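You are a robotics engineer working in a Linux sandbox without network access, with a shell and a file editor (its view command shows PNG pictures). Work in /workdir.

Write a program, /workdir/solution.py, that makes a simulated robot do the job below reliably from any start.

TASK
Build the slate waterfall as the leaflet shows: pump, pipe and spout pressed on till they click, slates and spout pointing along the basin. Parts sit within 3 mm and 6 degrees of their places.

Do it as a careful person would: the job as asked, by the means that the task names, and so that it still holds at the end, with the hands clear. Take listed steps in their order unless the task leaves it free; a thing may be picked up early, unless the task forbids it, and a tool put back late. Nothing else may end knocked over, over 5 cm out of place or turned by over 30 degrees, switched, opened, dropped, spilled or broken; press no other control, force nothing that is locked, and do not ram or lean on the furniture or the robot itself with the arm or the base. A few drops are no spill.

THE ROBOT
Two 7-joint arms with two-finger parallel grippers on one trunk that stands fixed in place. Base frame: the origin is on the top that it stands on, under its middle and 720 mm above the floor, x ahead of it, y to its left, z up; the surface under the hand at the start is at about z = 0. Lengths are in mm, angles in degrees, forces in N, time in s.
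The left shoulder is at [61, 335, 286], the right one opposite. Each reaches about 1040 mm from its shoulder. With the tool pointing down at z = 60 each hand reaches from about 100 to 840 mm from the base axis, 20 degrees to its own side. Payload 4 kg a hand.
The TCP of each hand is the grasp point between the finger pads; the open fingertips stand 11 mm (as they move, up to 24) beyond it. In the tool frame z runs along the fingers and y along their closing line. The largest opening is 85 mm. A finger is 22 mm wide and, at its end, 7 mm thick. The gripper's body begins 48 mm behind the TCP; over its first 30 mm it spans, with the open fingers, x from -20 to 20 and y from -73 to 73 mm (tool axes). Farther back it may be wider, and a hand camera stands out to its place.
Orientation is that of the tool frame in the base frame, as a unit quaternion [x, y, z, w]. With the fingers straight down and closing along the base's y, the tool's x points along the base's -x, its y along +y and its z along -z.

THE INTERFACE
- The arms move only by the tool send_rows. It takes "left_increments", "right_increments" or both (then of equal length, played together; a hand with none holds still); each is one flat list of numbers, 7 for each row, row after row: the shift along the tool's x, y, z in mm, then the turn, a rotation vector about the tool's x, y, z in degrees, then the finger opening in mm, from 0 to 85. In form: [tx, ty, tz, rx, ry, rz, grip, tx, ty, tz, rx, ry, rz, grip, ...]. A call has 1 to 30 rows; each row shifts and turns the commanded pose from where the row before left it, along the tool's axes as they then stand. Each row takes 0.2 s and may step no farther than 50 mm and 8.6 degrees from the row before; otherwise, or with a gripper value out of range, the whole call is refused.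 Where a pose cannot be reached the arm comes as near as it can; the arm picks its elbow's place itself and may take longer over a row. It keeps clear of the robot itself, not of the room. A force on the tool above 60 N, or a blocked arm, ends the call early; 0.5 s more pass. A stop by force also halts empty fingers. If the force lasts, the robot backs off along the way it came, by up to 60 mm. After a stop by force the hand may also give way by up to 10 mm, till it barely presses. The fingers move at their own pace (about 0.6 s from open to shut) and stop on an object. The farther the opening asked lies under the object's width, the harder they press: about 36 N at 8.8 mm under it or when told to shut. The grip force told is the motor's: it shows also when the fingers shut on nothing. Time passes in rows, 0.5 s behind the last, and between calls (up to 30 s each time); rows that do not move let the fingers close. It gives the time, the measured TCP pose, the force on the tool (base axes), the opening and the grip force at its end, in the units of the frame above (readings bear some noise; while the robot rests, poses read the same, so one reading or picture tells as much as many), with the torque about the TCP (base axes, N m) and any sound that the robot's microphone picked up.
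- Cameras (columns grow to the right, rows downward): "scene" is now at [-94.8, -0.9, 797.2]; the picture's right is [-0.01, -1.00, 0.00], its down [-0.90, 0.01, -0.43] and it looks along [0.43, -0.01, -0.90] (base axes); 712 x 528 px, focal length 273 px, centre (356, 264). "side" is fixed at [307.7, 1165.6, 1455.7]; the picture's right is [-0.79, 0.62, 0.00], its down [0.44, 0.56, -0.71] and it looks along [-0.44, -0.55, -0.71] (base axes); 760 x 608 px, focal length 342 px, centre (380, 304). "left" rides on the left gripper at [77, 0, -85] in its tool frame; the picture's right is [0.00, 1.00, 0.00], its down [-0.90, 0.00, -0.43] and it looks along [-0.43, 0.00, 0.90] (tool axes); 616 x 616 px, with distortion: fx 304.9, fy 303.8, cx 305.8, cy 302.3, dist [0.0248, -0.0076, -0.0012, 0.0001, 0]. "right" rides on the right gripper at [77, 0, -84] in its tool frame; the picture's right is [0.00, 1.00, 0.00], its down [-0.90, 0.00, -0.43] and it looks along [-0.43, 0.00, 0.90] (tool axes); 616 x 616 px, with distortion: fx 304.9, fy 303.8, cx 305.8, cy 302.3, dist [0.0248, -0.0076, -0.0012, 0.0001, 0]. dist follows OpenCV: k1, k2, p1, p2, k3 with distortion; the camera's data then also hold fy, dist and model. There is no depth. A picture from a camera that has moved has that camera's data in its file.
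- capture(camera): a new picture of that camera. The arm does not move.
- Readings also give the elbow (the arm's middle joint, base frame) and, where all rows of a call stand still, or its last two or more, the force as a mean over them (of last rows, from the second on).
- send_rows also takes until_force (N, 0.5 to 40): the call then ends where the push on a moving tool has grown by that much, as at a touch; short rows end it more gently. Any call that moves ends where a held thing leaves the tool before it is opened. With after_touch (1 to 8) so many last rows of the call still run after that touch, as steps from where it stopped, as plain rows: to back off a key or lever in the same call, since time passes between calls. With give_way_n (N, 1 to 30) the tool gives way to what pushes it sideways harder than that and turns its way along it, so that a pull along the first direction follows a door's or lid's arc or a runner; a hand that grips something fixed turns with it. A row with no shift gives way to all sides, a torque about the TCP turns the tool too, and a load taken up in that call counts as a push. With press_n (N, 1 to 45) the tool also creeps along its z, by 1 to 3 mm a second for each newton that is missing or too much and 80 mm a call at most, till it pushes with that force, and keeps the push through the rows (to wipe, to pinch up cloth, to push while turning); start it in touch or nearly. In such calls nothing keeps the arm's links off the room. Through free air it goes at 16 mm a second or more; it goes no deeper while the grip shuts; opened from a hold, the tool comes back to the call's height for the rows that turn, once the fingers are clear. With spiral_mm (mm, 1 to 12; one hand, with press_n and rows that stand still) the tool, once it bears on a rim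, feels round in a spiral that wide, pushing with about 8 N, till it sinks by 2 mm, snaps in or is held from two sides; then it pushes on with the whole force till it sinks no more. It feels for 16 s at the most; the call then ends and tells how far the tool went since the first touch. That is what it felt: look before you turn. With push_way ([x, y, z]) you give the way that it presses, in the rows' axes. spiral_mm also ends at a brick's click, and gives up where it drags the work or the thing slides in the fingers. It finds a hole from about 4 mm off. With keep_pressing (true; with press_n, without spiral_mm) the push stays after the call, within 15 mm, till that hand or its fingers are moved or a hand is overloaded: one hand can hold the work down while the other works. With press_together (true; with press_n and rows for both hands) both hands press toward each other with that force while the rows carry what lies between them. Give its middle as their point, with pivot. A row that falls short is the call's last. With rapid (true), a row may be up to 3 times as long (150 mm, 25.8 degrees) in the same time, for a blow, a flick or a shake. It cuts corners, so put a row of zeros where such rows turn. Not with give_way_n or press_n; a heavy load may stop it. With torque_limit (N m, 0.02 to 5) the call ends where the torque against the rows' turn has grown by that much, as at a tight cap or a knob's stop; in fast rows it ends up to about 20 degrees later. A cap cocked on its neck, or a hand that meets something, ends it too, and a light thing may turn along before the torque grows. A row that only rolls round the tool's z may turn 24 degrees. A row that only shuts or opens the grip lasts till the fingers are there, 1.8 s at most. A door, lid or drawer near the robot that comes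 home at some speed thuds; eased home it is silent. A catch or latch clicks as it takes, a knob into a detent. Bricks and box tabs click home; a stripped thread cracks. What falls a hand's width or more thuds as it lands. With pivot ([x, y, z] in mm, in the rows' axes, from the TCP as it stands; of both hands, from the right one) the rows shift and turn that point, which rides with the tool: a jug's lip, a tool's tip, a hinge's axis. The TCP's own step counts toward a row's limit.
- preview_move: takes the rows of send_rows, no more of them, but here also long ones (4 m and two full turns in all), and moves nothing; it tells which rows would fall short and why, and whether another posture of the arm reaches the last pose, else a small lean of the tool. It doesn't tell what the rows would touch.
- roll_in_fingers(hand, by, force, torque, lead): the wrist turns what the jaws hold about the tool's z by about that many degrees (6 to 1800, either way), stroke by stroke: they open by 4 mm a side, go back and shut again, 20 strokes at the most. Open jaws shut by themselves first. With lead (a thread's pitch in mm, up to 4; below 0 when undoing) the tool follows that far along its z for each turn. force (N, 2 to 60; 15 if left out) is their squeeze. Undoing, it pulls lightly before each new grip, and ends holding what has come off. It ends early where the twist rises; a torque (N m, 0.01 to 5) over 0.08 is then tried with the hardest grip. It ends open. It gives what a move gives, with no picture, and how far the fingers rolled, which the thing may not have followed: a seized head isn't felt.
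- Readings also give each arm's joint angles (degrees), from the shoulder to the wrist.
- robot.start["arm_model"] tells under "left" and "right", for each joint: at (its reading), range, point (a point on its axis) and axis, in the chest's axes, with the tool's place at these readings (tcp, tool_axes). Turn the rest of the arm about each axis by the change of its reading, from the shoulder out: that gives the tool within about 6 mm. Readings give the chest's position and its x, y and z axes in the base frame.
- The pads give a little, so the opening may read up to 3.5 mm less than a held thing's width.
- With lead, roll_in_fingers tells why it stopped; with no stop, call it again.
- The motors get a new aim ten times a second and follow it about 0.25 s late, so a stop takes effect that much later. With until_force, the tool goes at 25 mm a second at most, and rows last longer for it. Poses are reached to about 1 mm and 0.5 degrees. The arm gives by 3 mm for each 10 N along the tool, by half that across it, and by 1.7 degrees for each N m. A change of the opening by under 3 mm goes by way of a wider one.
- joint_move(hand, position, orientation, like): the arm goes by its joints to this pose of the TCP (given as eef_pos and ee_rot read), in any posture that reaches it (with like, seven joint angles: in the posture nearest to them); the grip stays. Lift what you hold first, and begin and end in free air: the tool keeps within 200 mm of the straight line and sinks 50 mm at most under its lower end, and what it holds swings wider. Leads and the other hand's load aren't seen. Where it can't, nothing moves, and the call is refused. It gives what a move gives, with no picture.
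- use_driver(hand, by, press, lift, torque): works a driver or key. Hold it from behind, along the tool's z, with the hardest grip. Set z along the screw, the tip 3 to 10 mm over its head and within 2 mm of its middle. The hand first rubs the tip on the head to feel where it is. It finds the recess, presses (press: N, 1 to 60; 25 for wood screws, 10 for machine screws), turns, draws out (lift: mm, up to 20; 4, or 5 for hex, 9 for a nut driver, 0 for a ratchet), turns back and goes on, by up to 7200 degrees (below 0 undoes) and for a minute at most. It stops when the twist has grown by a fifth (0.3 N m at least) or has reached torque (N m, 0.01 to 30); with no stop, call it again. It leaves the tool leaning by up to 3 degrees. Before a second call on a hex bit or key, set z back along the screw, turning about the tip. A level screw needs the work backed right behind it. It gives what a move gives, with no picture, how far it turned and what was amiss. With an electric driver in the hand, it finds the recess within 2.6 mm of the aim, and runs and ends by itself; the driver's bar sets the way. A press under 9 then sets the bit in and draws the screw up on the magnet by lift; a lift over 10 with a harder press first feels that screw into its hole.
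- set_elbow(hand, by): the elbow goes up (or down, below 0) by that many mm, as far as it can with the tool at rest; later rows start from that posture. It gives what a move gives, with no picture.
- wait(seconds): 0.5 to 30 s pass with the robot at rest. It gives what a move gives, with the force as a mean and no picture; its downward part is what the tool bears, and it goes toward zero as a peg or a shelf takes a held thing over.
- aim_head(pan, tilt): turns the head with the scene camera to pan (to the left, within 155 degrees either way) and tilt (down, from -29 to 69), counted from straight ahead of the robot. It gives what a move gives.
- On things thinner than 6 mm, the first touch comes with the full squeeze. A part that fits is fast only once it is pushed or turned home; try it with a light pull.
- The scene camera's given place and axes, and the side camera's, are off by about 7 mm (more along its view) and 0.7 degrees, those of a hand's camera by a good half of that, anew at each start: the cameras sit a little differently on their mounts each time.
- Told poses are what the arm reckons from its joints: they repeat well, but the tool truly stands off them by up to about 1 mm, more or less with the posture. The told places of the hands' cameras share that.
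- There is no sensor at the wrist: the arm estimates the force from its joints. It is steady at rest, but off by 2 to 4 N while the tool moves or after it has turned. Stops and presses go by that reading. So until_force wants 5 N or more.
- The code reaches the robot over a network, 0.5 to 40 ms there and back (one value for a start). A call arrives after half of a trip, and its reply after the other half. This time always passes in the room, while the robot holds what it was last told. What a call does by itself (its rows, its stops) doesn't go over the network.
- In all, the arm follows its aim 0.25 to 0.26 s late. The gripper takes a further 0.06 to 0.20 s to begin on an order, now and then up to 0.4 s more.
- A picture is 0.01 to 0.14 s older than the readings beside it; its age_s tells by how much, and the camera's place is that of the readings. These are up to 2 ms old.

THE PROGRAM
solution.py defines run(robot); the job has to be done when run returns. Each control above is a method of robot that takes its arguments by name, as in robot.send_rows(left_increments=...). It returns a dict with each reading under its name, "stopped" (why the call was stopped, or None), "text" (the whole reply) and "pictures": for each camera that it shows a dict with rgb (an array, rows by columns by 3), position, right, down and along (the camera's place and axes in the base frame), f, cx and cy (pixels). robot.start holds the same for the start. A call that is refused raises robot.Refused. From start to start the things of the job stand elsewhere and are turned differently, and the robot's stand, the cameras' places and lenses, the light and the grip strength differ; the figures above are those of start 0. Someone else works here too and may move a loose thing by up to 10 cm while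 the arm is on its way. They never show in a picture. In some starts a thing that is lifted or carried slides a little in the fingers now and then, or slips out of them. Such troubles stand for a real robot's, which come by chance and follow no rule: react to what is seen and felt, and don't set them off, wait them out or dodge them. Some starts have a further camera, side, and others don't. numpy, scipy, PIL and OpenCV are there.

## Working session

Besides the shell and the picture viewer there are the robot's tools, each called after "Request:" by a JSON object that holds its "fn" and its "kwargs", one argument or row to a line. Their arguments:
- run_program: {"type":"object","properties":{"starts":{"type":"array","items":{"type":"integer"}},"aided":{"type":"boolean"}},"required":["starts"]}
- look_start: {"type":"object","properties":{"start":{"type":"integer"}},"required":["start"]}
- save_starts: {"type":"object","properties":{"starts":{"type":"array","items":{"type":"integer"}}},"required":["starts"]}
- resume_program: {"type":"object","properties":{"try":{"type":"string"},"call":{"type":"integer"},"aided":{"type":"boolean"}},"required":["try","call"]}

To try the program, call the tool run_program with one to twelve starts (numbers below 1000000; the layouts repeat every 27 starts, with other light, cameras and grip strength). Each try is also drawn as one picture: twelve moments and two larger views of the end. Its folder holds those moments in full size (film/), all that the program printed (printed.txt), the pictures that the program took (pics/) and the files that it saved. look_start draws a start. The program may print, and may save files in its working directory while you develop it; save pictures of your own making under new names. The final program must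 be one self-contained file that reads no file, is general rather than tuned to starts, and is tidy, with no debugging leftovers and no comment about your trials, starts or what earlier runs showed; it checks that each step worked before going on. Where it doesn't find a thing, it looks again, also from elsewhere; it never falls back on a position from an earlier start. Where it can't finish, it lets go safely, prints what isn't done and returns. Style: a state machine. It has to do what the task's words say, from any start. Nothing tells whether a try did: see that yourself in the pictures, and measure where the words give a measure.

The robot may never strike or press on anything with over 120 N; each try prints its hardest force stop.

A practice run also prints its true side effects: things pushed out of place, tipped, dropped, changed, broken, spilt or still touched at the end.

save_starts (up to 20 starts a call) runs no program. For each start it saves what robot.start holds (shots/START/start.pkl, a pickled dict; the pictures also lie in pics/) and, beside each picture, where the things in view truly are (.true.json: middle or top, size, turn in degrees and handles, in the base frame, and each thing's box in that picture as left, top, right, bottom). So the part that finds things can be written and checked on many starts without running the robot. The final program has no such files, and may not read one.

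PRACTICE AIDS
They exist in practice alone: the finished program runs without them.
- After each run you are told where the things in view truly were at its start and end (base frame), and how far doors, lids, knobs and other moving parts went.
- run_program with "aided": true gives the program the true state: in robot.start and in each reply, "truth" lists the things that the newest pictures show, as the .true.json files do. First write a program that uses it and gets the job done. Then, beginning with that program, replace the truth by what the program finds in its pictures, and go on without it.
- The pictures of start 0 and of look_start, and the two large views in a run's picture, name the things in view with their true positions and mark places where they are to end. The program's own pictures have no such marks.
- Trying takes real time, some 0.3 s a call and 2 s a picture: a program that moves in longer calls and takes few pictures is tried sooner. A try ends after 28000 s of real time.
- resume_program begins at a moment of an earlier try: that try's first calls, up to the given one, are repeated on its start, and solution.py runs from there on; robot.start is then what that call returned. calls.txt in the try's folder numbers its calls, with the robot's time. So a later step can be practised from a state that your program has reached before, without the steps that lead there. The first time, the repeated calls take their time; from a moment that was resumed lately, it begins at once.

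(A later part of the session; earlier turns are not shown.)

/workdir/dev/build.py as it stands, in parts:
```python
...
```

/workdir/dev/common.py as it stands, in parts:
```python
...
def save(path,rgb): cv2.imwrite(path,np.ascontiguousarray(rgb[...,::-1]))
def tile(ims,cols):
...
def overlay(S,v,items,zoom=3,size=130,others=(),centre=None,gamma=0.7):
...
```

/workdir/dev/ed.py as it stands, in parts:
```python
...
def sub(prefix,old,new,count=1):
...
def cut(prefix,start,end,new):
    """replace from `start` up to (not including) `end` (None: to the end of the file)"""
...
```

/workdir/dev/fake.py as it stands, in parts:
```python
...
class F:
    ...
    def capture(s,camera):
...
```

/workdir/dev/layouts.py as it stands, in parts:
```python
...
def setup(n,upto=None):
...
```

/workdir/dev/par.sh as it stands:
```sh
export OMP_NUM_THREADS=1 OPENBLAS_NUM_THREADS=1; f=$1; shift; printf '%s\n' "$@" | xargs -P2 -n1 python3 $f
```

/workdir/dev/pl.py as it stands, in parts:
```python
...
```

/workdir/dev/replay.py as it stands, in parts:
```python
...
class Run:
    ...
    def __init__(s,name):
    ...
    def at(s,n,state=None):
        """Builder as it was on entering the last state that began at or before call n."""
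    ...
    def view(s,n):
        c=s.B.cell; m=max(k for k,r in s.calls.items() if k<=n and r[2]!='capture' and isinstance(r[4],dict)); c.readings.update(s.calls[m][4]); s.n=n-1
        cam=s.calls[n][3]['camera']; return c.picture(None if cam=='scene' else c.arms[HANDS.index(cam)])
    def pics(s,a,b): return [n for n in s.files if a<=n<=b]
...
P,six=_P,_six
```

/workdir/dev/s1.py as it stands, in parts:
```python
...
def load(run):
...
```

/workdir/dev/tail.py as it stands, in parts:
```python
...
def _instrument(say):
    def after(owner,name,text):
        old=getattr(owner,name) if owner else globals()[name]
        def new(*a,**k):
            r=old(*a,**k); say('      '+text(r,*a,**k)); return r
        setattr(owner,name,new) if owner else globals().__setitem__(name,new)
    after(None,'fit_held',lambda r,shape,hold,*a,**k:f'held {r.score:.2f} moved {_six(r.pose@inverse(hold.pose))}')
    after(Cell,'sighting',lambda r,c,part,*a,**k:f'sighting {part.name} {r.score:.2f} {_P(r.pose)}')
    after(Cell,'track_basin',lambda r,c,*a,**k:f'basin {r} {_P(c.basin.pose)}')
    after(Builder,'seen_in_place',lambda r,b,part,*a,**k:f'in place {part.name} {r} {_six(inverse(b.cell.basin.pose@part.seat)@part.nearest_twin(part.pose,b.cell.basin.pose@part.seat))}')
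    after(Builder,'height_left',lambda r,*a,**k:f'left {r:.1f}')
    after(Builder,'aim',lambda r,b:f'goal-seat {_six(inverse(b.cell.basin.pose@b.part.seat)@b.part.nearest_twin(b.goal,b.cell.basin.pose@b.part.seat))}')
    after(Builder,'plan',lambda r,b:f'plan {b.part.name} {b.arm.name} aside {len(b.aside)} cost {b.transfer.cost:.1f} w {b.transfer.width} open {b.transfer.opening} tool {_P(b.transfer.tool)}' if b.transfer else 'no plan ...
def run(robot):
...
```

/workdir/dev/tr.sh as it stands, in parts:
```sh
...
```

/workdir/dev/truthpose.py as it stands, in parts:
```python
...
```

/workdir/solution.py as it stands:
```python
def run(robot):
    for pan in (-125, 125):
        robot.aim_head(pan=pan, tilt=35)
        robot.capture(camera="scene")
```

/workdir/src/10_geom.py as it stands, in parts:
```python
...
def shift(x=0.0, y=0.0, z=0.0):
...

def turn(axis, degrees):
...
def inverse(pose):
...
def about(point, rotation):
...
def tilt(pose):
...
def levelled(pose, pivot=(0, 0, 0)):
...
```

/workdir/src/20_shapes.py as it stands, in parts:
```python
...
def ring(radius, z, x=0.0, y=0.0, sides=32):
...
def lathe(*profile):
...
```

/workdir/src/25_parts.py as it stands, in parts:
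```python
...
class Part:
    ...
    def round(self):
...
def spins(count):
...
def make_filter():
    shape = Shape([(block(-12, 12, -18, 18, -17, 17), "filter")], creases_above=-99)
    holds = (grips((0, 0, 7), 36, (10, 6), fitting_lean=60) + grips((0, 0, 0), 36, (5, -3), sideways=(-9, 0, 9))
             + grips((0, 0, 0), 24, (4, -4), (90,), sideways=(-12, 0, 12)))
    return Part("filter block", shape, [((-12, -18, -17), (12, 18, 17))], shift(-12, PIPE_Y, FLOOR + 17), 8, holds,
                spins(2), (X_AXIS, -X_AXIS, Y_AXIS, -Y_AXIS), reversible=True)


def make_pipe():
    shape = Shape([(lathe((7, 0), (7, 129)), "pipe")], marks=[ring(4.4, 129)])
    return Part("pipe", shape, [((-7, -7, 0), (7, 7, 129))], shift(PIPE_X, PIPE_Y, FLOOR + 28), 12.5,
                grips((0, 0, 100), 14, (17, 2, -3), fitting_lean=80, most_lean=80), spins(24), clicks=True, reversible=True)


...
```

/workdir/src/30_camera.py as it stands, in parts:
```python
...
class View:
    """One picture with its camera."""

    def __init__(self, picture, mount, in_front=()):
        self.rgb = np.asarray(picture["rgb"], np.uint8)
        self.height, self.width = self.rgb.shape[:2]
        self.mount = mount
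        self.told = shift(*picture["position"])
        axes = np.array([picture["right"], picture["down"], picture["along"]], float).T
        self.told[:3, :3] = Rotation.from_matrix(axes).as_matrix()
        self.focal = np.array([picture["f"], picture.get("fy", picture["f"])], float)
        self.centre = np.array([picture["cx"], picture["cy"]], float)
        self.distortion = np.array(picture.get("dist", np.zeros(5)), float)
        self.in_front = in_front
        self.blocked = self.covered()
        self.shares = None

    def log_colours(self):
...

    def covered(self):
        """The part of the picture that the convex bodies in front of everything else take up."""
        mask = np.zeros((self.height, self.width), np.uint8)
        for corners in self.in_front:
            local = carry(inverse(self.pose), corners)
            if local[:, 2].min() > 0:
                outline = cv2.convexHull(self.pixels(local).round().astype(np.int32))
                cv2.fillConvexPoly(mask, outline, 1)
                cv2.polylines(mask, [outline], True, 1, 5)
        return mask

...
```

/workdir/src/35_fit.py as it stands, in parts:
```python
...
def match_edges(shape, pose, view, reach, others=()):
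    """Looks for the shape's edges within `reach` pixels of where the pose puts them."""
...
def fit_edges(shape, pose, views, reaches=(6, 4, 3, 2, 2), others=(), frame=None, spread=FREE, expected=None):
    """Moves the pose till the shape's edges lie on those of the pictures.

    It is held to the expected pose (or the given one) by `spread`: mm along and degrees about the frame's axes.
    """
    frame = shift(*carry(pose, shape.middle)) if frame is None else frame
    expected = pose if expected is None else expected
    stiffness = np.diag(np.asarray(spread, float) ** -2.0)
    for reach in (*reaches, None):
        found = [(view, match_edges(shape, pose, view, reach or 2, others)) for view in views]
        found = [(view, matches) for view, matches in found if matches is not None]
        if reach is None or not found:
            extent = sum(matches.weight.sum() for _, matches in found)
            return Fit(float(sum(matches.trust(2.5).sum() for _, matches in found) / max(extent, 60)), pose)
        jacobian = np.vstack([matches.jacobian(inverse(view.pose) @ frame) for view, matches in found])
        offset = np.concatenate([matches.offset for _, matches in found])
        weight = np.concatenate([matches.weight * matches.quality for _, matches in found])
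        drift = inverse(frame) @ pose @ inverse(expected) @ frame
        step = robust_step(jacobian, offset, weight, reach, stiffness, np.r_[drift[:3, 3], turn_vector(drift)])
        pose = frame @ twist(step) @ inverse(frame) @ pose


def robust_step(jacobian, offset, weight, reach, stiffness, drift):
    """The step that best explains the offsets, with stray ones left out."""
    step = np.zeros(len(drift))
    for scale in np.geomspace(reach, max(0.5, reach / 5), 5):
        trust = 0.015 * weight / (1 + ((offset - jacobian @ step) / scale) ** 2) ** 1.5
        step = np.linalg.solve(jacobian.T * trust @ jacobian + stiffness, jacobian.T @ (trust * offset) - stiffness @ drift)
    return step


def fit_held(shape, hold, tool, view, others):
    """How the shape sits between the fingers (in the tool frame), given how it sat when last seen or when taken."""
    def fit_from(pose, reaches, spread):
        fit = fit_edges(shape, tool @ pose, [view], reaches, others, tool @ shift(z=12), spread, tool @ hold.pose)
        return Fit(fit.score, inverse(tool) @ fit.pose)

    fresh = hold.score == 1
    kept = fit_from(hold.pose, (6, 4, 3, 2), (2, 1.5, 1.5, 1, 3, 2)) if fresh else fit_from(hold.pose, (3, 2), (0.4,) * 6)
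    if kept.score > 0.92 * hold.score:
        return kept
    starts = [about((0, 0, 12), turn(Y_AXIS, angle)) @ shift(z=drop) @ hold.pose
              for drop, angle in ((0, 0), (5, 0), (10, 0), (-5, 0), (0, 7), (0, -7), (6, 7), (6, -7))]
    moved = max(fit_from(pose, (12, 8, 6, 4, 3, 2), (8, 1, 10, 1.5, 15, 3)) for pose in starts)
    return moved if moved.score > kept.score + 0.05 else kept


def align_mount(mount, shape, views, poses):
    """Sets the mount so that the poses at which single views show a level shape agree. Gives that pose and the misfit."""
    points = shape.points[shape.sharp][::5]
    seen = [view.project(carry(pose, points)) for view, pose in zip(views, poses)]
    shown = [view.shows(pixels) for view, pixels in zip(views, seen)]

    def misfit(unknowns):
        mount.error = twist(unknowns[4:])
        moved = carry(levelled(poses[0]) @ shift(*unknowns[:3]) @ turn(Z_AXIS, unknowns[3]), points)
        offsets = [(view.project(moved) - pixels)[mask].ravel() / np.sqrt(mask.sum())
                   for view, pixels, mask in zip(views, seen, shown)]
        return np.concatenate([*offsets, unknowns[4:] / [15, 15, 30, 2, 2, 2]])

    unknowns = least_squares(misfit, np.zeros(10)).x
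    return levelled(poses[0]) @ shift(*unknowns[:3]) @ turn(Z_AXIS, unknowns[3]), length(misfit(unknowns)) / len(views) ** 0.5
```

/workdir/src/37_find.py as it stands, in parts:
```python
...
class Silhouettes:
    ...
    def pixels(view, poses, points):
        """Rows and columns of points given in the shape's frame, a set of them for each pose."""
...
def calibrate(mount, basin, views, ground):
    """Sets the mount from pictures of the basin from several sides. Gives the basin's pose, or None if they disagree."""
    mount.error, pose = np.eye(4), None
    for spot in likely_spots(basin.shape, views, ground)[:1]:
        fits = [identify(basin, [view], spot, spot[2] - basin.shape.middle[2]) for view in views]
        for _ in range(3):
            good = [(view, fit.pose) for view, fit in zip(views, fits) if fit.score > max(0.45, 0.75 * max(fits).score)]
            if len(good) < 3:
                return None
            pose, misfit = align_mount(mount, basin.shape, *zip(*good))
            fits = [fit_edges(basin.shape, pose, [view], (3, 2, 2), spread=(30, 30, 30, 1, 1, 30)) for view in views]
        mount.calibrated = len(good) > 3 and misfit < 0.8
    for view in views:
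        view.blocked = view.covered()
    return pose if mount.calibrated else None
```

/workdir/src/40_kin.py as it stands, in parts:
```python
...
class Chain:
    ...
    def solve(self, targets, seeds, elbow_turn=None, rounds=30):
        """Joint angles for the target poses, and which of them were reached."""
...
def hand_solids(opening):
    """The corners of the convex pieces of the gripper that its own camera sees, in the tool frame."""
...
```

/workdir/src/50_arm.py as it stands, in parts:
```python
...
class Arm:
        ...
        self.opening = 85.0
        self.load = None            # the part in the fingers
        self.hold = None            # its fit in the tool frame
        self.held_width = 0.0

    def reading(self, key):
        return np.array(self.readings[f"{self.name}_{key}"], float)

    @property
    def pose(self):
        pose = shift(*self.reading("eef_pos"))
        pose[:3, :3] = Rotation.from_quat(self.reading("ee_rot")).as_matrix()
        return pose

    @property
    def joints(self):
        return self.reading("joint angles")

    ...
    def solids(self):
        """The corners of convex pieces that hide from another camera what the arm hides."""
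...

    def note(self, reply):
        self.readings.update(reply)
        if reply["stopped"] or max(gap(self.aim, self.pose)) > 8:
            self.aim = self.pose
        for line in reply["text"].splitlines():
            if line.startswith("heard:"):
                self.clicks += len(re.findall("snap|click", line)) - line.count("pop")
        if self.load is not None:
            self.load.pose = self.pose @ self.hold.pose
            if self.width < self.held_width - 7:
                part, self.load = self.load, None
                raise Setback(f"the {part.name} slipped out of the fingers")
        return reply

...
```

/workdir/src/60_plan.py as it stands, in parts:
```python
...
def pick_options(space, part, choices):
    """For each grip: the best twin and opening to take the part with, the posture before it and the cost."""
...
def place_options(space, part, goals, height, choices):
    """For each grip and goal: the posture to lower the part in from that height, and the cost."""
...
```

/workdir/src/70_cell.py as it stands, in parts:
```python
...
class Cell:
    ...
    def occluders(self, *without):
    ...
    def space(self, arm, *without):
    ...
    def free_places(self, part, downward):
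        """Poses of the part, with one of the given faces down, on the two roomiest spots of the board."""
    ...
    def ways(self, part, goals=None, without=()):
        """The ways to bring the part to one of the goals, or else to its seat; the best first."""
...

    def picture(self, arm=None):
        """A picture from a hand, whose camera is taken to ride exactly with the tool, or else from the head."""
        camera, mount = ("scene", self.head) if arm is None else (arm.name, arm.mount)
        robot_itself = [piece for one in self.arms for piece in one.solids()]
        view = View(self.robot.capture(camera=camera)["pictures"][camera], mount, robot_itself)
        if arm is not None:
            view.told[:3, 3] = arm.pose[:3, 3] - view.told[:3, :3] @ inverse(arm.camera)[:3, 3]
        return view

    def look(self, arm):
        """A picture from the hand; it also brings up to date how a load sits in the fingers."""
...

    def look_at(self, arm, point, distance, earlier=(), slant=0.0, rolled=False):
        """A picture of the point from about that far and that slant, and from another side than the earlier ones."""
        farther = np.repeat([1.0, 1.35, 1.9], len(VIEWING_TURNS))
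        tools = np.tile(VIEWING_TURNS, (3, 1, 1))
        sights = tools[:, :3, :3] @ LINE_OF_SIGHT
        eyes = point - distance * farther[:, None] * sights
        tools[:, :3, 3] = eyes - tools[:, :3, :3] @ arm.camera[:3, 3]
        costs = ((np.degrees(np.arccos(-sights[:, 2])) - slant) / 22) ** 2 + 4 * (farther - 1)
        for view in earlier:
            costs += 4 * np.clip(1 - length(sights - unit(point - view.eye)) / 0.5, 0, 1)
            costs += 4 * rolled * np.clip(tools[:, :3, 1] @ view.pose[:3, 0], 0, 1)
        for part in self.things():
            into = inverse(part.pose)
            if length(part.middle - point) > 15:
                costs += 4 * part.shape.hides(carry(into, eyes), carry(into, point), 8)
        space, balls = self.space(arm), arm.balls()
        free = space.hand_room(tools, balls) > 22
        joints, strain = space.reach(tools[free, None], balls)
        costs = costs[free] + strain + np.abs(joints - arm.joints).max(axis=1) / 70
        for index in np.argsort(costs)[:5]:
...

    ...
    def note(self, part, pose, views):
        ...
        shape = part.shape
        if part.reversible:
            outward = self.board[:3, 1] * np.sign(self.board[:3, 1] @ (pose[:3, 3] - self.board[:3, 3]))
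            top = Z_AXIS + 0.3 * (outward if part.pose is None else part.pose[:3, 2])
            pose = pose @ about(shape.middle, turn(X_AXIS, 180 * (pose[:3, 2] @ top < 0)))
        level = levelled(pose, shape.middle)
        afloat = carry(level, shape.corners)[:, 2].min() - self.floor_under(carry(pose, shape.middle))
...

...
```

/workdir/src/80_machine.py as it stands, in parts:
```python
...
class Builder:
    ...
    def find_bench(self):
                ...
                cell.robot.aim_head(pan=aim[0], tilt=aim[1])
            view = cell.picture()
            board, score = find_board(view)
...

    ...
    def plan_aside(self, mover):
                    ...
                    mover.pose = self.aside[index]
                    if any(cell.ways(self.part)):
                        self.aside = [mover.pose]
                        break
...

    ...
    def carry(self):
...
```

```bash
cd /workdir/dev; cat > q9.py <<'E'
from layouts import *
for n in (7,11,18):
    B,cell=setup(n,1); p=cell.kit[1]; B.part=p
    print(n,np.round(inverse(cell.board)@p.pose,2))
    for faces in ([-Z_AXIS],p.sides):
        t=time.time(); pl=cell.free_places(p,faces); w=list(itertools.islice(cell.ways(p,pl),3)); print(len(pl),[(round(x.cost,1),x.width,round(180-tilt(p.pose@x.tool)),round(180-tilt(x.tool))) for x in w],time.time()-t)
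E
python3 q9.py
```

```text
7 [[   0.    1.   -0.  -68.]
 [  -0.   -0.   -1. -172.]
 [  -1.    0.    0.    2.]
 [   0.    0.    0.    1.]]
24 [] 2.1736562252044678
96 [(np.float64(5.1), 36, 10, 100), (np.float64(5.2), 36, 10, 100), (np.float64(5.3), 36, 0, 90)] 4.242821216583252
11 [[   0.    1.   -0. -338.]
 [  -0.   -0.   -1. -167.]
 [  -1.    0.    0.    2.]
 [   0.    0.    0.    1.]]
24 [] 2.05450701713562
96 [(np.float64(6.0), 36, 10, 100), (np.float64(7.2), 36, 10, 100), (np.float64(7.6), 36, 10, 100)] 3.920835018157959
18 [[   0.    1.   -0. -281.]
 [  -0.   -0.   -1. -170.]
 [  -1.    0.    0.    8.]
 [   0.    0.    0.    1.]]
24 [] 2.495434045791626
96 [(np.float64(4.9), 36, 10, 100), (np.float64(5.2), 36, 20, 110), (np.float64(5.5), 36, 20, 110)] 4.006500482559204
```

```bash
cd /workdir/dev; cat > q9.py <<'E'
from layouts import *
for n in (7,11,18):
  B,cell=setup(n,1); p=cell.kit[1]; B.part=p
  for flip in (0,180):
    p.pose=p.pose@turn(X_AXIS,flip)
    G=[g for g in p.possible_grips if 180-tilt(g.tool)<75 and 180-tilt(p.pose@g.tool)<75 or 180-tilt(g.tool)<75 and 180-tilt(p.pose@turn(Z_AXIS,180)@g.tool)<75]
    pl=cell.free_places(p,[-Z_AXIS])
    for a in cell.arms:
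        sp=cell.space(a,p); tw,op,j,c=pick_options(sp,p,G); ok=[g for g,x in zip(G,c) if np.isfinite(x)]
        print(n,flip,a.name,len(G),len(ok),sorted(set((g.width,round(180-tilt(g.tool))) for g in G)), [(g.width,round(180-tilt(g.tool)),round(x,1)) for g,x in zip(G,c) if np.isfinite(x)][:6], place_options(sp,p,pl,LIFT,ok)[1].min(axis=1)[:6] if ok else '')
E
python3 q9.py
```

```text
7 0 left 96 0 [(36, 20), (36, 30), (36, 40), (36, 50), (36, 60), (36, 70)] [] 
7 0 right 96 0 [(36, 20), (36, 30), (36, 40), (36, 50), (36, 60), (36, 70)] [] 
7 180 left 96 30 [(36, 20), (36, 30), (36, 40), (36, 50), (36, 60), (36, 70)] [(36, 50, np.float64(3.9)), (36, 60, np.float64(4.2)), (36, 60, np.float64(3.8)), (36, 70, np.float64(4.2)), (36, 70, np.float64(3.6)), (36, 50, np.float64(5.4))] [1.1 inf inf inf inf 0.7]
7 180 right 96 30 [(36, 20), (36, 30), (36, 40), (36, 50), (36, 60), (36, 70)] [(36, 50, np.float64(3.9)), (36, 60, np.float64(4.1)), (36, 60, np.float64(3.8)), (36, 70, np.float64(4.1)), (36, 70, np.float64(3.7)), (36, 50, np.float64(5.4))] [0.6 inf inf inf inf 0.4]
11 0 left 96 0 [(36, 20), (36, 30), (36, 40), (36, 50), (36, 60), (36, 70)] [] 
11 0 right 96 0 [(36, 20), (36, 30), (36, 40), (36, 50), (36, 60), (36, 70)] [] 
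11 180 left 96 6 [(36, 20), (36, 30), (36, 40), (36, 50), (36, 60), (36, 70)] [(36, 60, np.float64(7.6)), (36, 60, np.float64(6.4)), (36, 60, np.float64(8.0)), (36, 60, np.float64(6.9)), (36, 60, np.float64(9.4)), (36, 60, np.float64(8.3))] [inf 0.5 inf inf inf 1.7]
11 180 right 96 0 [(36, 20), (36, 30), (36, 40), (36, 50), (36, 60), (36, 70)] [] 
18 0 left 96 0 [(36, 20), (36, 30), (36, 40), (36, 50), (36, 60), (36, 70)] [] 
18 0 right 96 0 [(36, 20), (36, 30), (36, 40), (36, 50), (36, 60), (36, 70)] [] 
18 180 left 96 38 [(36, 20), (36, 30), (36, 40), (36, 50), (36, 60), (36, 70)] [(36, 30, np.float64(3.5)), (36, 30, np.float64(3.5)), (36, 30, np.float64(5.0)), (36, 30, np.float64(5.0)), (36, 50, np.float64(4.9)), (36, 50, np.float64(4.3))] [0.  0.1 0.  0.  0.8 0.8]
18 180 right 96 42 [(36, 20), (36, 30), (36, 40), (36, 50), (36, 60), (36, 70)] [(36, 50, np.float64(4.8)), (36, 50, np.float64(4.6)), (36, 50, np.float64(4.5)), (36, 50, np.float64(4.3)), (36, 60, np.float64(4.2)), (36, 60, np.float64(3.9))] [0.2 0.4 0.9 0.6 inf 3. ]
```

```bash
cd /workdir/dev; cat > e1.py <<'E'
from ed import *
sub('25','''holds,
                spins(2), (X_AXIS, -X_AXIS, Y_AXIS, -Y_AXIS), reversible=True)''','''holds,
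                (*spins(2), turn(X_AXIS, 180), turn(Y_AXIS, 180)), (X_AXIS, Y_AXIS), reversible=True)''')
cut('70','''        if part.reversible:
''','''        level = levelled(pose, shape.middle)''','''        if part.reversible and tilt(pose) > 90:
            pose = pose @ about(shape.middle, turn(X_AXIS, 180))
''')
sub('80','''                    if any(cell.ways(self.part)):
''','''                    upright = cell.free_places(mover, [-Z_AXIS]) if faces is self.part.sides else []
                    if any(cell.ways(self.part)) or any(cell.ways(mover, upright)):
''')
E
python3 e1.py; sed -i 's/plan {b.part.name} {b.arm.name}/plan {b.part.name} {b.transfer.arm.name}/' tail.py; bash par.sh pl.py 7:1 11:1 18:1 0:1; bash tr.sh 008_start25 150 260 all | grep -E "held|^[A-Z]|pic" | head -60; cat common.py
```

```text
7 r5(w36,40/130)@[ 100. -100.]>r1 [5s]
11 l7(w36,30/120)@[200.  40.]>l1 [8s]
0 r1 [1s]
18 r6(w36,40/130)@[-280. -100.]>r1 [23s]
AIM pipe #151 t=312
#152 pic 48 left
  held 0.62 moved [3.6,-0.1,4.2,0.1,-4.3,-0.2]
#154 pic 49 left
  held 0.60 moved [0.0,-0.0,-0.0,0.0,0.0,-0.0]
#156 pic 50 left
  held 0.59 moved [-0.0,0.1,-0.0,-0.1,0.0,0.0]
LOWER pipe #156 t=315
#159 pic 51 left
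  held 0.56 moved [0.0,0.0,0.0,-0.0,-0.0,0.0]
#164 pic 52 left
  held 0.52 moved [-0.0,0.0,-0.0,-0.0,-0.0,0.0]
TypeError: can't multiply sequence by non-int of type 'numpy.bool'
!! t=327 pics=52
import sys,glob,json,pickle,types,os,time
import numpy as np, cv2
def load_src(upto='99'):
    m=types.ModuleType('sol'); sys.modules['sol']=m
    for f in sorted(glob.glob('/workdir/src/*.py')):
        if os.path.basename(f)[:2]<=upto: exec(compile(open(f).read(),f,'exec'),m.__dict__)
    return m
def picture(path):
    p=json.load(open(path[:-4]+'.json')); p['rgb']=cv2.imread(path)[...,::-1].copy(); return p
def save(path,rgb): cv2.imwrite(path,np.ascontiguousarray(rgb[...,::-1]))
def tile(ims,cols):
    h=max(i.shape[0] for i in ims); w=max(i.shape[1] for i in ims)
    W=np.zeros((h*((len(ims)+cols-1)//cols),w*cols,3),np.uint8)
    for k,i in enumerate(ims): W[k//cols*h:k//cols*h+i.shape[0],k%cols*w:k%cols*w+i.shape[1]]=i
    return W
def ortho(S,v,T,x0,x1,y0,y1,s=4,gamma=1.0,step=10):
    xs,ys=np.meshgrid(np.arange(x0,x1,1/s),np.arange(y1,y0,-1/s))
    px=v.project(S.carry(T,np.stack([xs,ys,0*xs],-1))).astype(np.float32)
    im=cv2.remap(v.rgb,px[...,0],px[...,1],cv2.INTER_CUBIC)
    im=(255*(im/255)**gamma).astype(np.uint8)
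    for x in range(int(np.ceil(x0/step))*step,int(x1),step):
        for y in range(int(np.ceil(y0/step))*step,int(y1),step):
            cv2.circle(im,(int((x-x0)*s),int((y1-y)*s)),1,(255,0,0) if x and y else (0,255,255),-1)
        cv2.putText(im,str(x),(int((x-x0)*s)-8,10),0,0.33,(255,0,255),1)
    for y in range(int(np.ceil(y0/step))*step,int(y1),step): cv2.putText(im,str(y),(0,int((y1-y)*s)+3),0,0.33,(255,0,255),1)
    return im
def overlay(S,v,items,zoom=3,size=130,others=(),centre=None,gamma=0.7):
    sh,pose=items[0]
    c=v.project(S.carry(pose,sh.middle)) if centre is None else np.array(centre,float)
    A=np.array([[zoom,0,size*zoom/2-zoom*c[0]],[0,zoom,size*zoom/2-zoom*c[1]]])
    rgb=(255*(v.rgb/255)**gamma).astype(np.uint8); rgb[v.blocked>0,2]=160
    im=cv2.warpAffine(rgb,A,(int(size*zoom),)*2,flags=cv2.INTER_CUBIC)
    for sh,pose in items:
        m=S.match_edges(sh,pose,v,2,[o for o in others if o[0] is not sh])
        if m is None: continue
        for p,t in zip(v.pixels(m.local),m.trust(2.5)/np.maximum(m.weight,1e-9)):
            cv2.circle(im,tuple(((A[:,:2]@p+A[:,2])*8).astype(int)),7,(0,255,0) if t>0.5 else (255,0,0),-1,cv2.LINE_AA,3)
    return im
CAM={'left':(77,0,-85),'right':(77,0,-84)}
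def handview(S,f,mount,width=85):
    v=S.View(picture(f),mount)
    C=S.shift(77,0,-84.5); C[:3,:3]=np.array([[0,1,0],[-0.9026,0,-0.4305],[-0.4305,0,0.9026]]).T
    v.tool=v.told@S.inverse(C)
    for c in S.hand_solids(width): v.cover(S.carry(v.tool,c))
    return v
COL=dict(board=(120,110,60),bench=(90,70,50),rack=(150,100,60),table=(110,40,20),basin=(255,255,255),grate=(0,160,160),slate=(150,150,255),pump=(255,0,255),filter=(0,0,255),brass=(255,255,0),pot=(255,130,130),pipe=(255,80,0),leaf=(0,255,0))
def classes(v): return np.clip(sum(v.share(k)[...,None]/255*np.array(c) for k,c in COL.items()),0,255).astype(np.uint8)
```

```bash
cd /workdir/dev; cat > q9.py <<'E'
from replay import *
ims=[]
for name in ('008_start25','008_start19'):
    R=Run(name)
    for st in R.states:
        if st[2]=='CARRY':
            B=R.at(st[1],'CARRY'); 
            if B.part.name not in('pipe','spout'): continue
            a=B.arm; hold=a.hold
            for n in R.pics(st[1],st[1]+8)[:2]:
                v=R.view(n); tool=v.told@inverse(a.camera)
                ims.append(overlay(S,v,[(B.part.shape,tool@hold.pose)],zoom=1.5,size=330,centre=(306,390)))
save('/tmp/a.png',tile(ims,3))
E
python3 q9.py
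```

```text
(no output)
```

View /tmp/a.png

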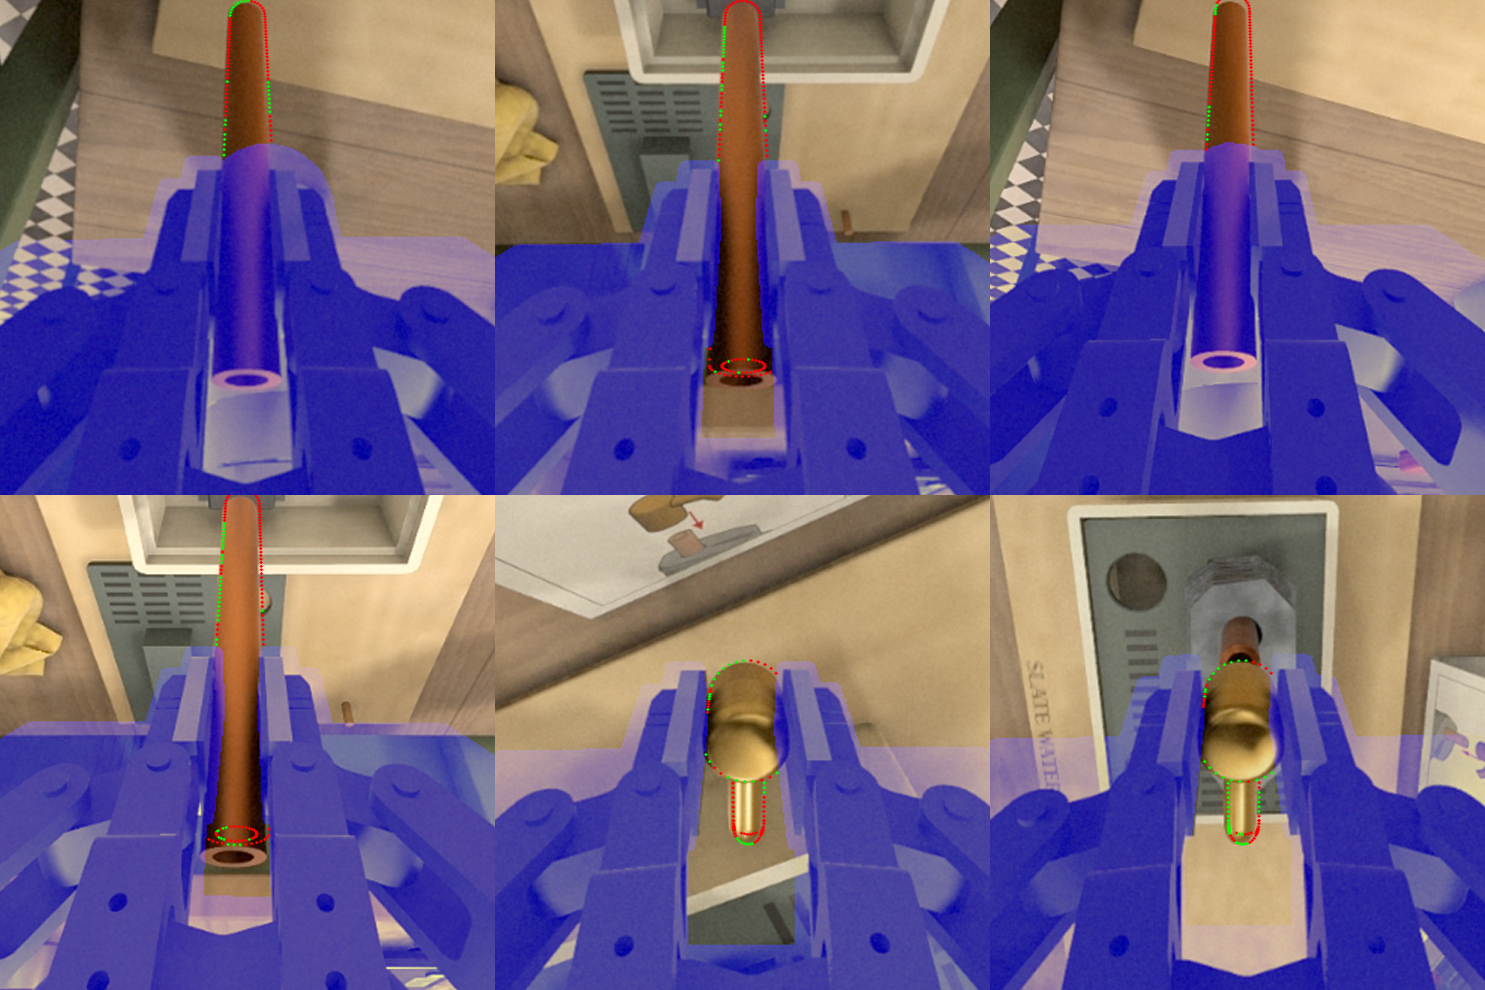

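```bash
cd /workdir/dev; cat > e1.py <<'E'
from ed import *
cut('35','def fit_held(','def align_mount','''def evidence(shape, pose, rival, view, others):
    """How many pixels of edge the picture shows where the pose puts them and the rival pose does not."""
    matches = match_edges(shape, pose, view, 2, others)
    if matches is None:
        return 0.0
    apart = carry(inverse(view.pose) @ rival @ inverse(pose) @ view.pose, matches.local) - matches.local
    return matches.trust(2.5)[np.abs(np.sum(matches.slope * apart, axis=1)) > 2.5].sum()


def fit_held(shape, hold, tool, view, others):
    """How the shape sits between the fingers (in the tool frame), given how it sat when last seen or when taken."""
    def fit_from(pose, reaches, spread):
        return fit_edges(shape, pose, [view], reaches, others, pads, spread, tool @ hold.pose)

    pads, before = tool @ shift(z=12), tool @ hold.pose
    if hold.score == 1:
        best = fit_from(before, (9, 6, 4, 3, 2), (1.5, 1.5, 1.5, 0.7, 0.7, 2))
    else:
        best = fit_from(before, (3, 2), (0.3, 0.3, 0.3, 0.2, 0.2, 0.4))
    starts = [shift(z=-drop) @ pads @ turn(Y_AXIS, angle) @ inverse(pads) @ before
              for drop, angle in ((0, 0), (5, 0), (10, 0), (-5, 0), (0, 7), (0, -7), (6, 7), (6, -7))]
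    moved = max(fit_from(pose, (12, 8, 6, 4, 3, 2), (6, 0.5, 8, 0.7, 8, 1.5)) for pose in starts)
    if evidence(shape, moved.pose, best.pose, view, others) > 1.5 * evidence(shape, best.pose, moved.pose, view, others) + 20:
        best = moved
    return Fit(best.score, inverse(tool) @ best.pose)


''')
cut('35','def robust_step','def evidence','''def robust_step(jacobian, offset, weight, reach, spread, drift):
    """The step that best explains the offsets, with stray ones left out, and with a little swelling of all edges allowed."""
    jacobian, stiffness = np.c_[jacobian, np.ones(len(offset))], np.diag(np.r_[spread, 0.5] ** -2.0)
    step, pull = np.zeros(7), stiffness @ np.r_[drift, 0]
    for scale in np.geomspace(reach, max(0.5, reach / 5), 5):
        trust = 0.015 * weight / (1 + ((offset - jacobian @ step) / scale) ** 2) ** 1.5
        step = np.linalg.solve(jacobian.T * trust @ jacobian + stiffness, jacobian.T @ (trust * offset) - pull)
    return step[:6]


''')
sub('35','''    stiffness = np.diag(np.asarray(spread, float) ** -2.0)
''','')
sub('35','reach, stiffness, np.r_[drift','reach, spread, np.r_[drift')
sub('30','def __init__(self, picture, mount, in_front=()):','def __init__(self, picture, mount):')
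sub('30','''        self.in_front = in_front
        self.blocked = self.covered()
        self.shares = None
''','''        self.in_front = []
        self.blocked = np.zeros((self.height, self.width), np.uint8)
        self.shares = None
''')
cut('30','    def covered(self):','    @property\n    def pose','''    def cover(self, bodies=()):
        """Notes more convex bodies that hide the scene, and the part of the picture that all of them take up."""
        self.in_front += bodies
        self.blocked[:] = 0
        for corners in self.in_front:
            local = carry(inverse(self.pose), corners)
            if local[:, 2].min() > 0:
                outline = cv2.convexHull(self.pixels(local).round().astype(np.int32))
                cv2.fillConvexPoly(self.blocked, outline, 1)
                cv2.polylines(self.blocked, [outline], True, 1, 5)

''')
sub('37','view.blocked = view.covered()','view.cover()')
cut('70','    def picture(self, arm=None):','    def look_at(','''    def look(self, arm=None):
        """A picture from a hand, or else from the head, with the robot and its loads left out."""
        view = View(self.robot.capture(camera="scene")["pictures"]["scene"], self.head) if arm is None else arm.picture()
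        if arm is not None and arm.load is not None:
            arm.hold = fit_held(arm.load.shape, arm.hold, view.told @ inverse(arm.camera), view, self.occluders())
            arm.load.pose = arm.pose @ arm.hold.pose
            view.cover([carry(arm.load.pose, corners) for corners, _ in arm.load.shape.solids])
        view.cover([piece for one in self.arms for piece in one.solids()])
        return view

''')
sub('80','view = cell.picture()','view = cell.look()')
sub('50','''    def note(self, reply):''','''    def picture(self):
        """A picture from the hand, whose camera is taken to ride exactly with the tool."""
        view = View(self.robot.capture(camera=self.name)["pictures"][self.name], self.mount)
        view.told[:3, 3] = self.pose[:3, 3] - view.told[:3, :3] @ inverse(self.camera)[:3, 3]
        view.cover([carry(self.pose, piece) for piece in hand_solids(self.width)])
        return view

    def note(self, reply):''')
sub('25','lathe((7, 0), (7, 129)), "pipe")], marks=[ring(4.4, 129)])','lathe((6.9, 0), (6.9, 129.5)), "pipe")], marks=[ring(4.4, 129.5)])')
E
python3 e1.py; sed -i "s/return c.picture(None if cam=='scene' else c.arms\[HANDS.index(cam)\])/return c.look() if cam=='scene' else c.arms[HANDS.index(cam)].picture()/" replay.py
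cat > q9.py <<'E'
from replay import *
for name in sys.argv[1:]:
    R=Run(name); ims=[]
    for i,st in enumerate(R.states):
        if st[2] in('CARRY','SET_DOWN') and R.states[i-1][2]=='PICK':
            B=R.at(st[1],st[2]); a=B.arm; hold=h0=a.hold
            end=next((s[1] for s in R.states[i:] if s[2] in('RELEASE','CHOOSE','RECOVER')),9999); out=[]
            for n in R.pics(st[1],end):
                v=R.view(n); tool=v.told@inverse(a.camera); t=time.time()
                new=fit_held(B.part.shape,hold,tool,v,B.cell.occluders()); d=new.pose@inverse(hold.pose)
                out.append(f'{new.score:.2f}'+(six(d) if max(gap(d,np.eye(4)))>0.35 else '')); hold=new
            print(B.part.name,' '.join(out),f'{time.time()-t:.1f}s')
E
python3 q9.py 008_start25 008_start19
```

```text
pump 0.74[0.1, -0.5, 0.1, -0.0, 0.0, 0.1] 0.85 0.84 0.86 0.74 1.0s
filter block 0.87[-0.4, -0.4, 0.4, 0.0, 0.0, -0.1] 0.74 0.75 0.76 0.68 0.65 0.4s
pipe 0.71[-0.6, -0.5, -0.8, 0.1, 0.0, -0.4] 0.62 0.62 0.68 0.58 0.53 1.2s
pump 0.78[0.3, -0.7, 0.6, -0.0, 0.0, -0.1] 0.84 0.72 0.71 0.71 0.77 1.0s
filter block 0.86[-1.0, -0.5, -0.2, 0.0, 0.0, -0.3] 0.77 0.77 0.69 0.71 0.71 0.75 0.4s
pipe 0.60[-0.1, -0.6, -0.1, 0.1, -0.0, -0.4] 0.57 0.58 0.55 0.55 0.55 0.6s
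grate 0.71[-0.3, -0.7, 0.4, -0.0, 0.1, -0.1] 0.73 0.73 0.74 0.72 0.72 0.63 0.6s
long slate 0.85[-0.1, -0.9, -0.2, 0.0, 0.1, -0.1] 0.89 1.1s
long slate 0.90[-0.8, -0.9, 0.2, -0.0, 0.1, 0.1] 0.82 0.86 0.90 0.82 0.83 0.82 1.4s
medium slate 0.86[1.0, -0.8, 0.6, -0.0, 0.1, 0.1] 0.84 0.85 0.82 0.84 0.84 0.73 0.7s
short slate 0.74[-0.8, -0.8, -0.2, -0.1, 0.1, -0.2] 0.76 0.73 0.79[-0.3, 0.1, 2.7, 0.0, -1.8, 0.4] 0.78 0.74 0.81 0.5s
spout 0.74[-0.1, -0.5, 0.1, -0.0, -0.0, 0.4] 0.71 0.69 0.71 0.55 0.9s
first fern 0.60[-0.7, -0.8, -0.2, 0.1, 0.0, -0.4] 0.64 0.9s
first fern 0.68[0.2, -0.7, 0.4, 0.0, -0.0, -0.1] 0.64 0.6s
first fern 0.67[-0.1, -0.8, 0.0, 0.1, 0.1, -0.3] 0.63 1.3s
first fern 0.65[-0.2, -0.7, -0.1, 0.0, 0.1, -0.2] 0.63 0.9s
```

```bash
cd /workdir; python3 dev/build.py
```

```text
(no output)
```

Request:
{"fn": "run_program", "kwargs": {
  "starts": [54,66,61],
  "aided": true
}}

```text
start 54: the program ran to its end; ended at 33 s after 10 calls; force stops 0; side effects: none; picture: runs/010_start54/film.png
truly, at the start (base frame, mm): filter block middle [170.0, 216.0, 17.0], turned 37.0 degrees; basin grate middle [402.0, 345.0, 22.0], turned -90.0 degrees; long slate middle [165.0, -147.0, 10.0], turned 76.0 degrees; medium slate middle [347.0, -188.0, 21.0], turned -90.0 degrees; short slate middle [452.0, -408.0, 19.0], turned -100.0 degrees; potted button fern middle [382.0, -280.0, 56.0], turned 154.0 degrees; potted button fern middle [277.0, -441.0, 41.0], turned -25.0 degrees; water pump middle [214.0, 379.0, 30.0], turned -105.0 degrees; riser pipe middle [272.0, 415.0, 75.0], turned -90.0 degrees; brass spout middle [440.0, -184.0, 24.0], turned -21.0 degrees; waterfall basin middle [347.0, 110.0, 38.0], turned -90.0 degrees; wooden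 shirt tray middle [565.0, -25.0, 609.0], turned -90.0 degrees; folded yellow t-shirt middle [566.0, -25.0, 616.0], turned -91.0 degrees; slate waterfall board middle [347.0, 25.0, 16.0], turned -90.0 degrees; folded yellow t-shirt middle [568.0, -28.0, 637.0], turned -89.0 degrees; slate waterfall leaflet middle [602.0, -115.0, 133.0], turned -90.0 degrees
truly, at the end (base frame, mm): filter block middle [170.0, 216.0, 17.0], turned 37.0 degrees; basin grate middle [402.0, 345.0, 22.0], turned -90.0 degrees; long slate middle [165.0, -147.0, 10.0], turned 76.0 degrees; medium slate middle [347.0, -188.0, 21.0], turned -90.0 degrees; short slate middle [452.0, -408.0, 19.0], turned -100.0 degrees; potted button fern middle [382.0, -280.0, 56.0], turned 154.0 degrees; potted button fern middle [277.0, -441.0, 41.0], turned -25.0 degrees; water pump middle [214.0, 379.0, 30.0], turned -105.0 degrees; riser pipe middle [272.0, 415.0, 75.0], turned -90.0 degrees; brass spout middle [440.0, -184.0, 24.0], turned -21.0 degrees; waterfall basin middle [347.0, 110.0, 38.0], turned -90.0 degrees; slate waterfall board middle [347.0, 25.0, 16.0], turned -90.0 degrees; plant guide card middle [-76.0, -781.0, 109.0], turned -158.0 degrees; crumpled paper towel middle [-58.0, -876.0, 129.0], turned -168.0 degrees; clip jar middle [-40.0, -868.0, 123.0], turned 88.0 degrees; paper napkin middle [-95.0, -808.0, 40.0], its own corners [[-15.0, -719.0, 40.0], [-185.0, -727.0, 40.0], [-176.0, -897.0, 40.0], [-6.0, -888.0, 40.0]], 100% lying open
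truly, parts that move: dial turns from 0 (shut) to 355 (open) degrees: 0 at the start, 0 to 0 on the way, 0 at the end
#10     ~~~~~~~~~~~^^^^^^^^^^^^^^^
  File "solution.py", line 1540, in travel
    self.park(self.other(arm))
    ~~~~~~~~~^^^^^^^^^^^^^^^^^
  File "solution.py", line 1548, in park
    if not (arm.resting or self.travel(arm, arm.rest)):
                           ~~~~~~~~~~~^^^^^^^^^^^^^^^
  File "solution.py", line 1540, in travel
    self.park(self.other(arm))
    ~~~~~~~~~^^^^^^^^^^^^^^^^^
  File "solution.py", line 1548, in park
    if not (arm.resting or self.travel(arm, arm.rest)):
            ^^^^^^^^^^^
  File "solution.py", line 1146, in resting
    return bool(np.abs(self.joints - self.rest).max() < 8)
                       ^^^^^^^^^^^
RecursionError: maximum recursion depth exceeded

#10 t=33 pics=2 cpu=7 real=53

start 66: the program ran to its end; ended at 691 s after 371 calls; force stops 0; side effects: none; picture: runs/010_start66/film.png
truly, at the start (base frame, mm): filter block middle [767.0, -184.0, -23.0], turned -106.0 degrees; basin grate middle [945.0, -402.0, -18.0], turned -180.0 degrees; long slate middle [323.0, -170.0, -25.0], turned 158.0 degrees; medium slate middle [658.0, -174.0, -29.0], turned -15.0 degrees; short slate middle [413.0, -385.0, -19.0], turned -14.0 degrees; potted button fern middle [184.0, -337.0, 6.0], turned 18.0 degrees; potted button fern middle [295.0, -445.0, 16.0], turned 167.0 degrees; water pump middle [688.0, -469.0, -10.0], turned -88.0 degrees; riser pipe middle [1015.0, -272.0, 35.0], turned -180.0 degrees; brass spout middle [311.0, -313.0, -16.0], turned -65.0 degrees; slate waterfall leaflet middle [485.0, -602.0, 93.0], turned 180.0 degrees; slate waterfall board middle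 [625.0, -347.0, -24.0], turned -180.0 degrees
truly, at the end (base frame, mm): filter block middle [723.0, -365.0, -5.0], turned 180.0 degrees; basin grate middle [710.0, -347.0, 30.0], turned -180.0 degrees; long slate middle [721.0, -365.0, 51.0], turned 180.0 degrees; medium slate middle [738.0, -364.0, 72.0], turned -180.0 degrees; short slate middle [754.0, -364.0, 94.0], turned -179.0 degrees; potted button fern middle [770.0, -307.0, 43.0], turned 122.0 degrees; potted button fern middle [649.0, -308.0, 43.0], turned -153.0 degrees; water pump middle [765.0, -365.0, -2.0], turned 0.0 degrees; riser pipe middle [765.0, -365.0, 71.0], turned 152.0 degrees; brass spout middle [751.0, -365.0, 137.0], turned 180.0 degrees; slate waterfall leaflet middle [485.0, -602.0, 93.0], turned 180.0 degrees; slate waterfall board middle [625.0, -347.0, -24.0], turned -180.0 degrees
truly, parts that move: dial turns from 0 (shut) to 355 (open) degrees: 0 at the start, 0 to 0 on the way, 0 at the end; kitchen scale tare button slides from 0 (shut) to 2 (open) mm: -0 at the start, -0 to -0 on the way, -0 at the end
#371 The waterfall is built.
#371 t=691 pics=130 cpu=149 real=1298

start 61: the program ran to its end; ended at 77 s after 25 calls; force stops 0; side effects: none; picture: runs/010_start61/film.png
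truly, at the start (base frame, mm): filter block middle [175.0, 93.0, 12.0], turned -144.0 degrees; basin grate middle [402.0, 345.0, 22.0], turned -90.0 degrees; long slate middle [198.0, -298.0, 19.0], turned 169.0 degrees; medium slate middle [347.0, -188.0, 21.0], turned -90.0 degrees; short slate middle [431.0, -172.0, 21.0], turned -90.0 degrees; potted button fern middle [424.0, -97.0, 56.0], turned 20.0 degrees; potted button fern middle [322.0, -440.0, 42.0], turned 75.0 degrees; water pump middle [184.0, 358.0, 25.0], turned 64.0 degrees; riser pipe middle [272.0, 415.0, 75.0], turned -90.0 degrees; brass spout middle [437.0, -316.0, 24.0], turned -23.0 degrees; wooden shirt tray middle [565.0, -25.0, 609.0], turned -90.0 degrees; waterfall basin middle [347.0, 110.0, 38.0], turned -90.0 degrees; folded yellow t-shirt middle [568.0, -28.0, 637.0], turned -89.0 degrees; slate waterfall board middle [347.0, 25.0, 16.0], turned -90.0 degrees; slate waterfall leaflet middle [602.0, -115.0, 133.0], turned -90.0 degrees
truly, at the end (base frame, mm): filter block middle [175.0, 93.0, 12.0], turned -144.0 degrees; basin grate middle [402.0, 345.0, 22.0], turned -90.0 degrees; long slate middle [198.0, -298.0, 19.0], turned 169.0 degrees; medium slate middle [347.0, -188.0, 21.0], turned -90.0 degrees; short slate middle [431.0, -172.0, 21.0], turned -90.0 degrees; potted button fern middle [424.0, -97.0, 56.0], turned 20.0 degrees; potted button fern middle [322.0, -440.0, 42.0], turned 75.0 degrees; water pump middle [184.0, 358.0, 25.0], turned 64.0 degrees; riser pipe middle [272.0, 415.0, 75.0], turned -90.0 degrees; brass spout middle [437.0, -316.0, 24.0], turned -23.0 degrees; waterfall basin middle [347.0, 110.0, 38.0], turned -90.0 degrees; slate waterfall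 board middle [347.0, 25.0, 16.0], turned -90.0 degrees; kitchen scale tare button middle [184.0, 615.0, 179.0], slid to -0.0 (shut 0.0, open 2.0); slate waterfall leaflet middle [602.0, -115.0, 133.0], turned -90.0 degrees; kitchen scale middle [270.0, 670.0, 169.0], turned -90.0 degrees; yellow t-shirt middle [610.0, 279.0, 32.0], its own corners (two of the hem, then the upper outer ends) [[531.0, 275.0, 1.0], [603.0, 283.0, 1.0], [659.0, 181.0, 1.0], [555.0, 356.0, 1.0]], the middle of its top edge [694.0, 257.0, 5.0], 20% lying open
truly, parts that move: dial turns from 0 (shut) to 355 (open) degrees: 0 at the start, 0 to 0 on the way, 0 at the end; clip jar lid turns from 0 (shut) to 220 (open) degrees: 220 at the start, 220 to 220 on the way, 220 at the end; kitchen scale tare button slides from 0 (shut) to 2 (open) mm: -0 at the start, -0 to -0 on the way, -0 at the end; saucers drawer slides from 0 (shut) to 270 (open) mm: 0 at the start, 0 to 0 on the way, 0 at the end
#25     ~~~~~~~~~~~^^^^^^^^^^^^^^^
  File "solution.py", line 1540, in travel
    self.park(self.other(arm))
    ~~~~~~~~~^^^^^^^^^^^^^^^^^
  File "solution.py", line 1548, in park
    if not (arm.resting or self.travel(arm, arm.rest)):
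                           ~~~~~~~~~~~^^^^^^^^^^^^^^^
  File "solution.py", line 1540, in travel
    self.park(self.other(arm))
    ~~~~~~~~~^^^^^^^^^^^^^^^^^
  File "solution.py", line 1548, in park
    if not (arm.resting or self.travel(arm, arm.rest)):
            ^^^^^^^^^^^
  File "solution.py", line 1146, in resting
    return bool(np.abs(self.joints - self.rest).max() < 8)
                       ^^^^^^^^^^^
RecursionError: maximum recursion depth exceeded

#25 t=77 pics=8 cpu=13 real=118
```

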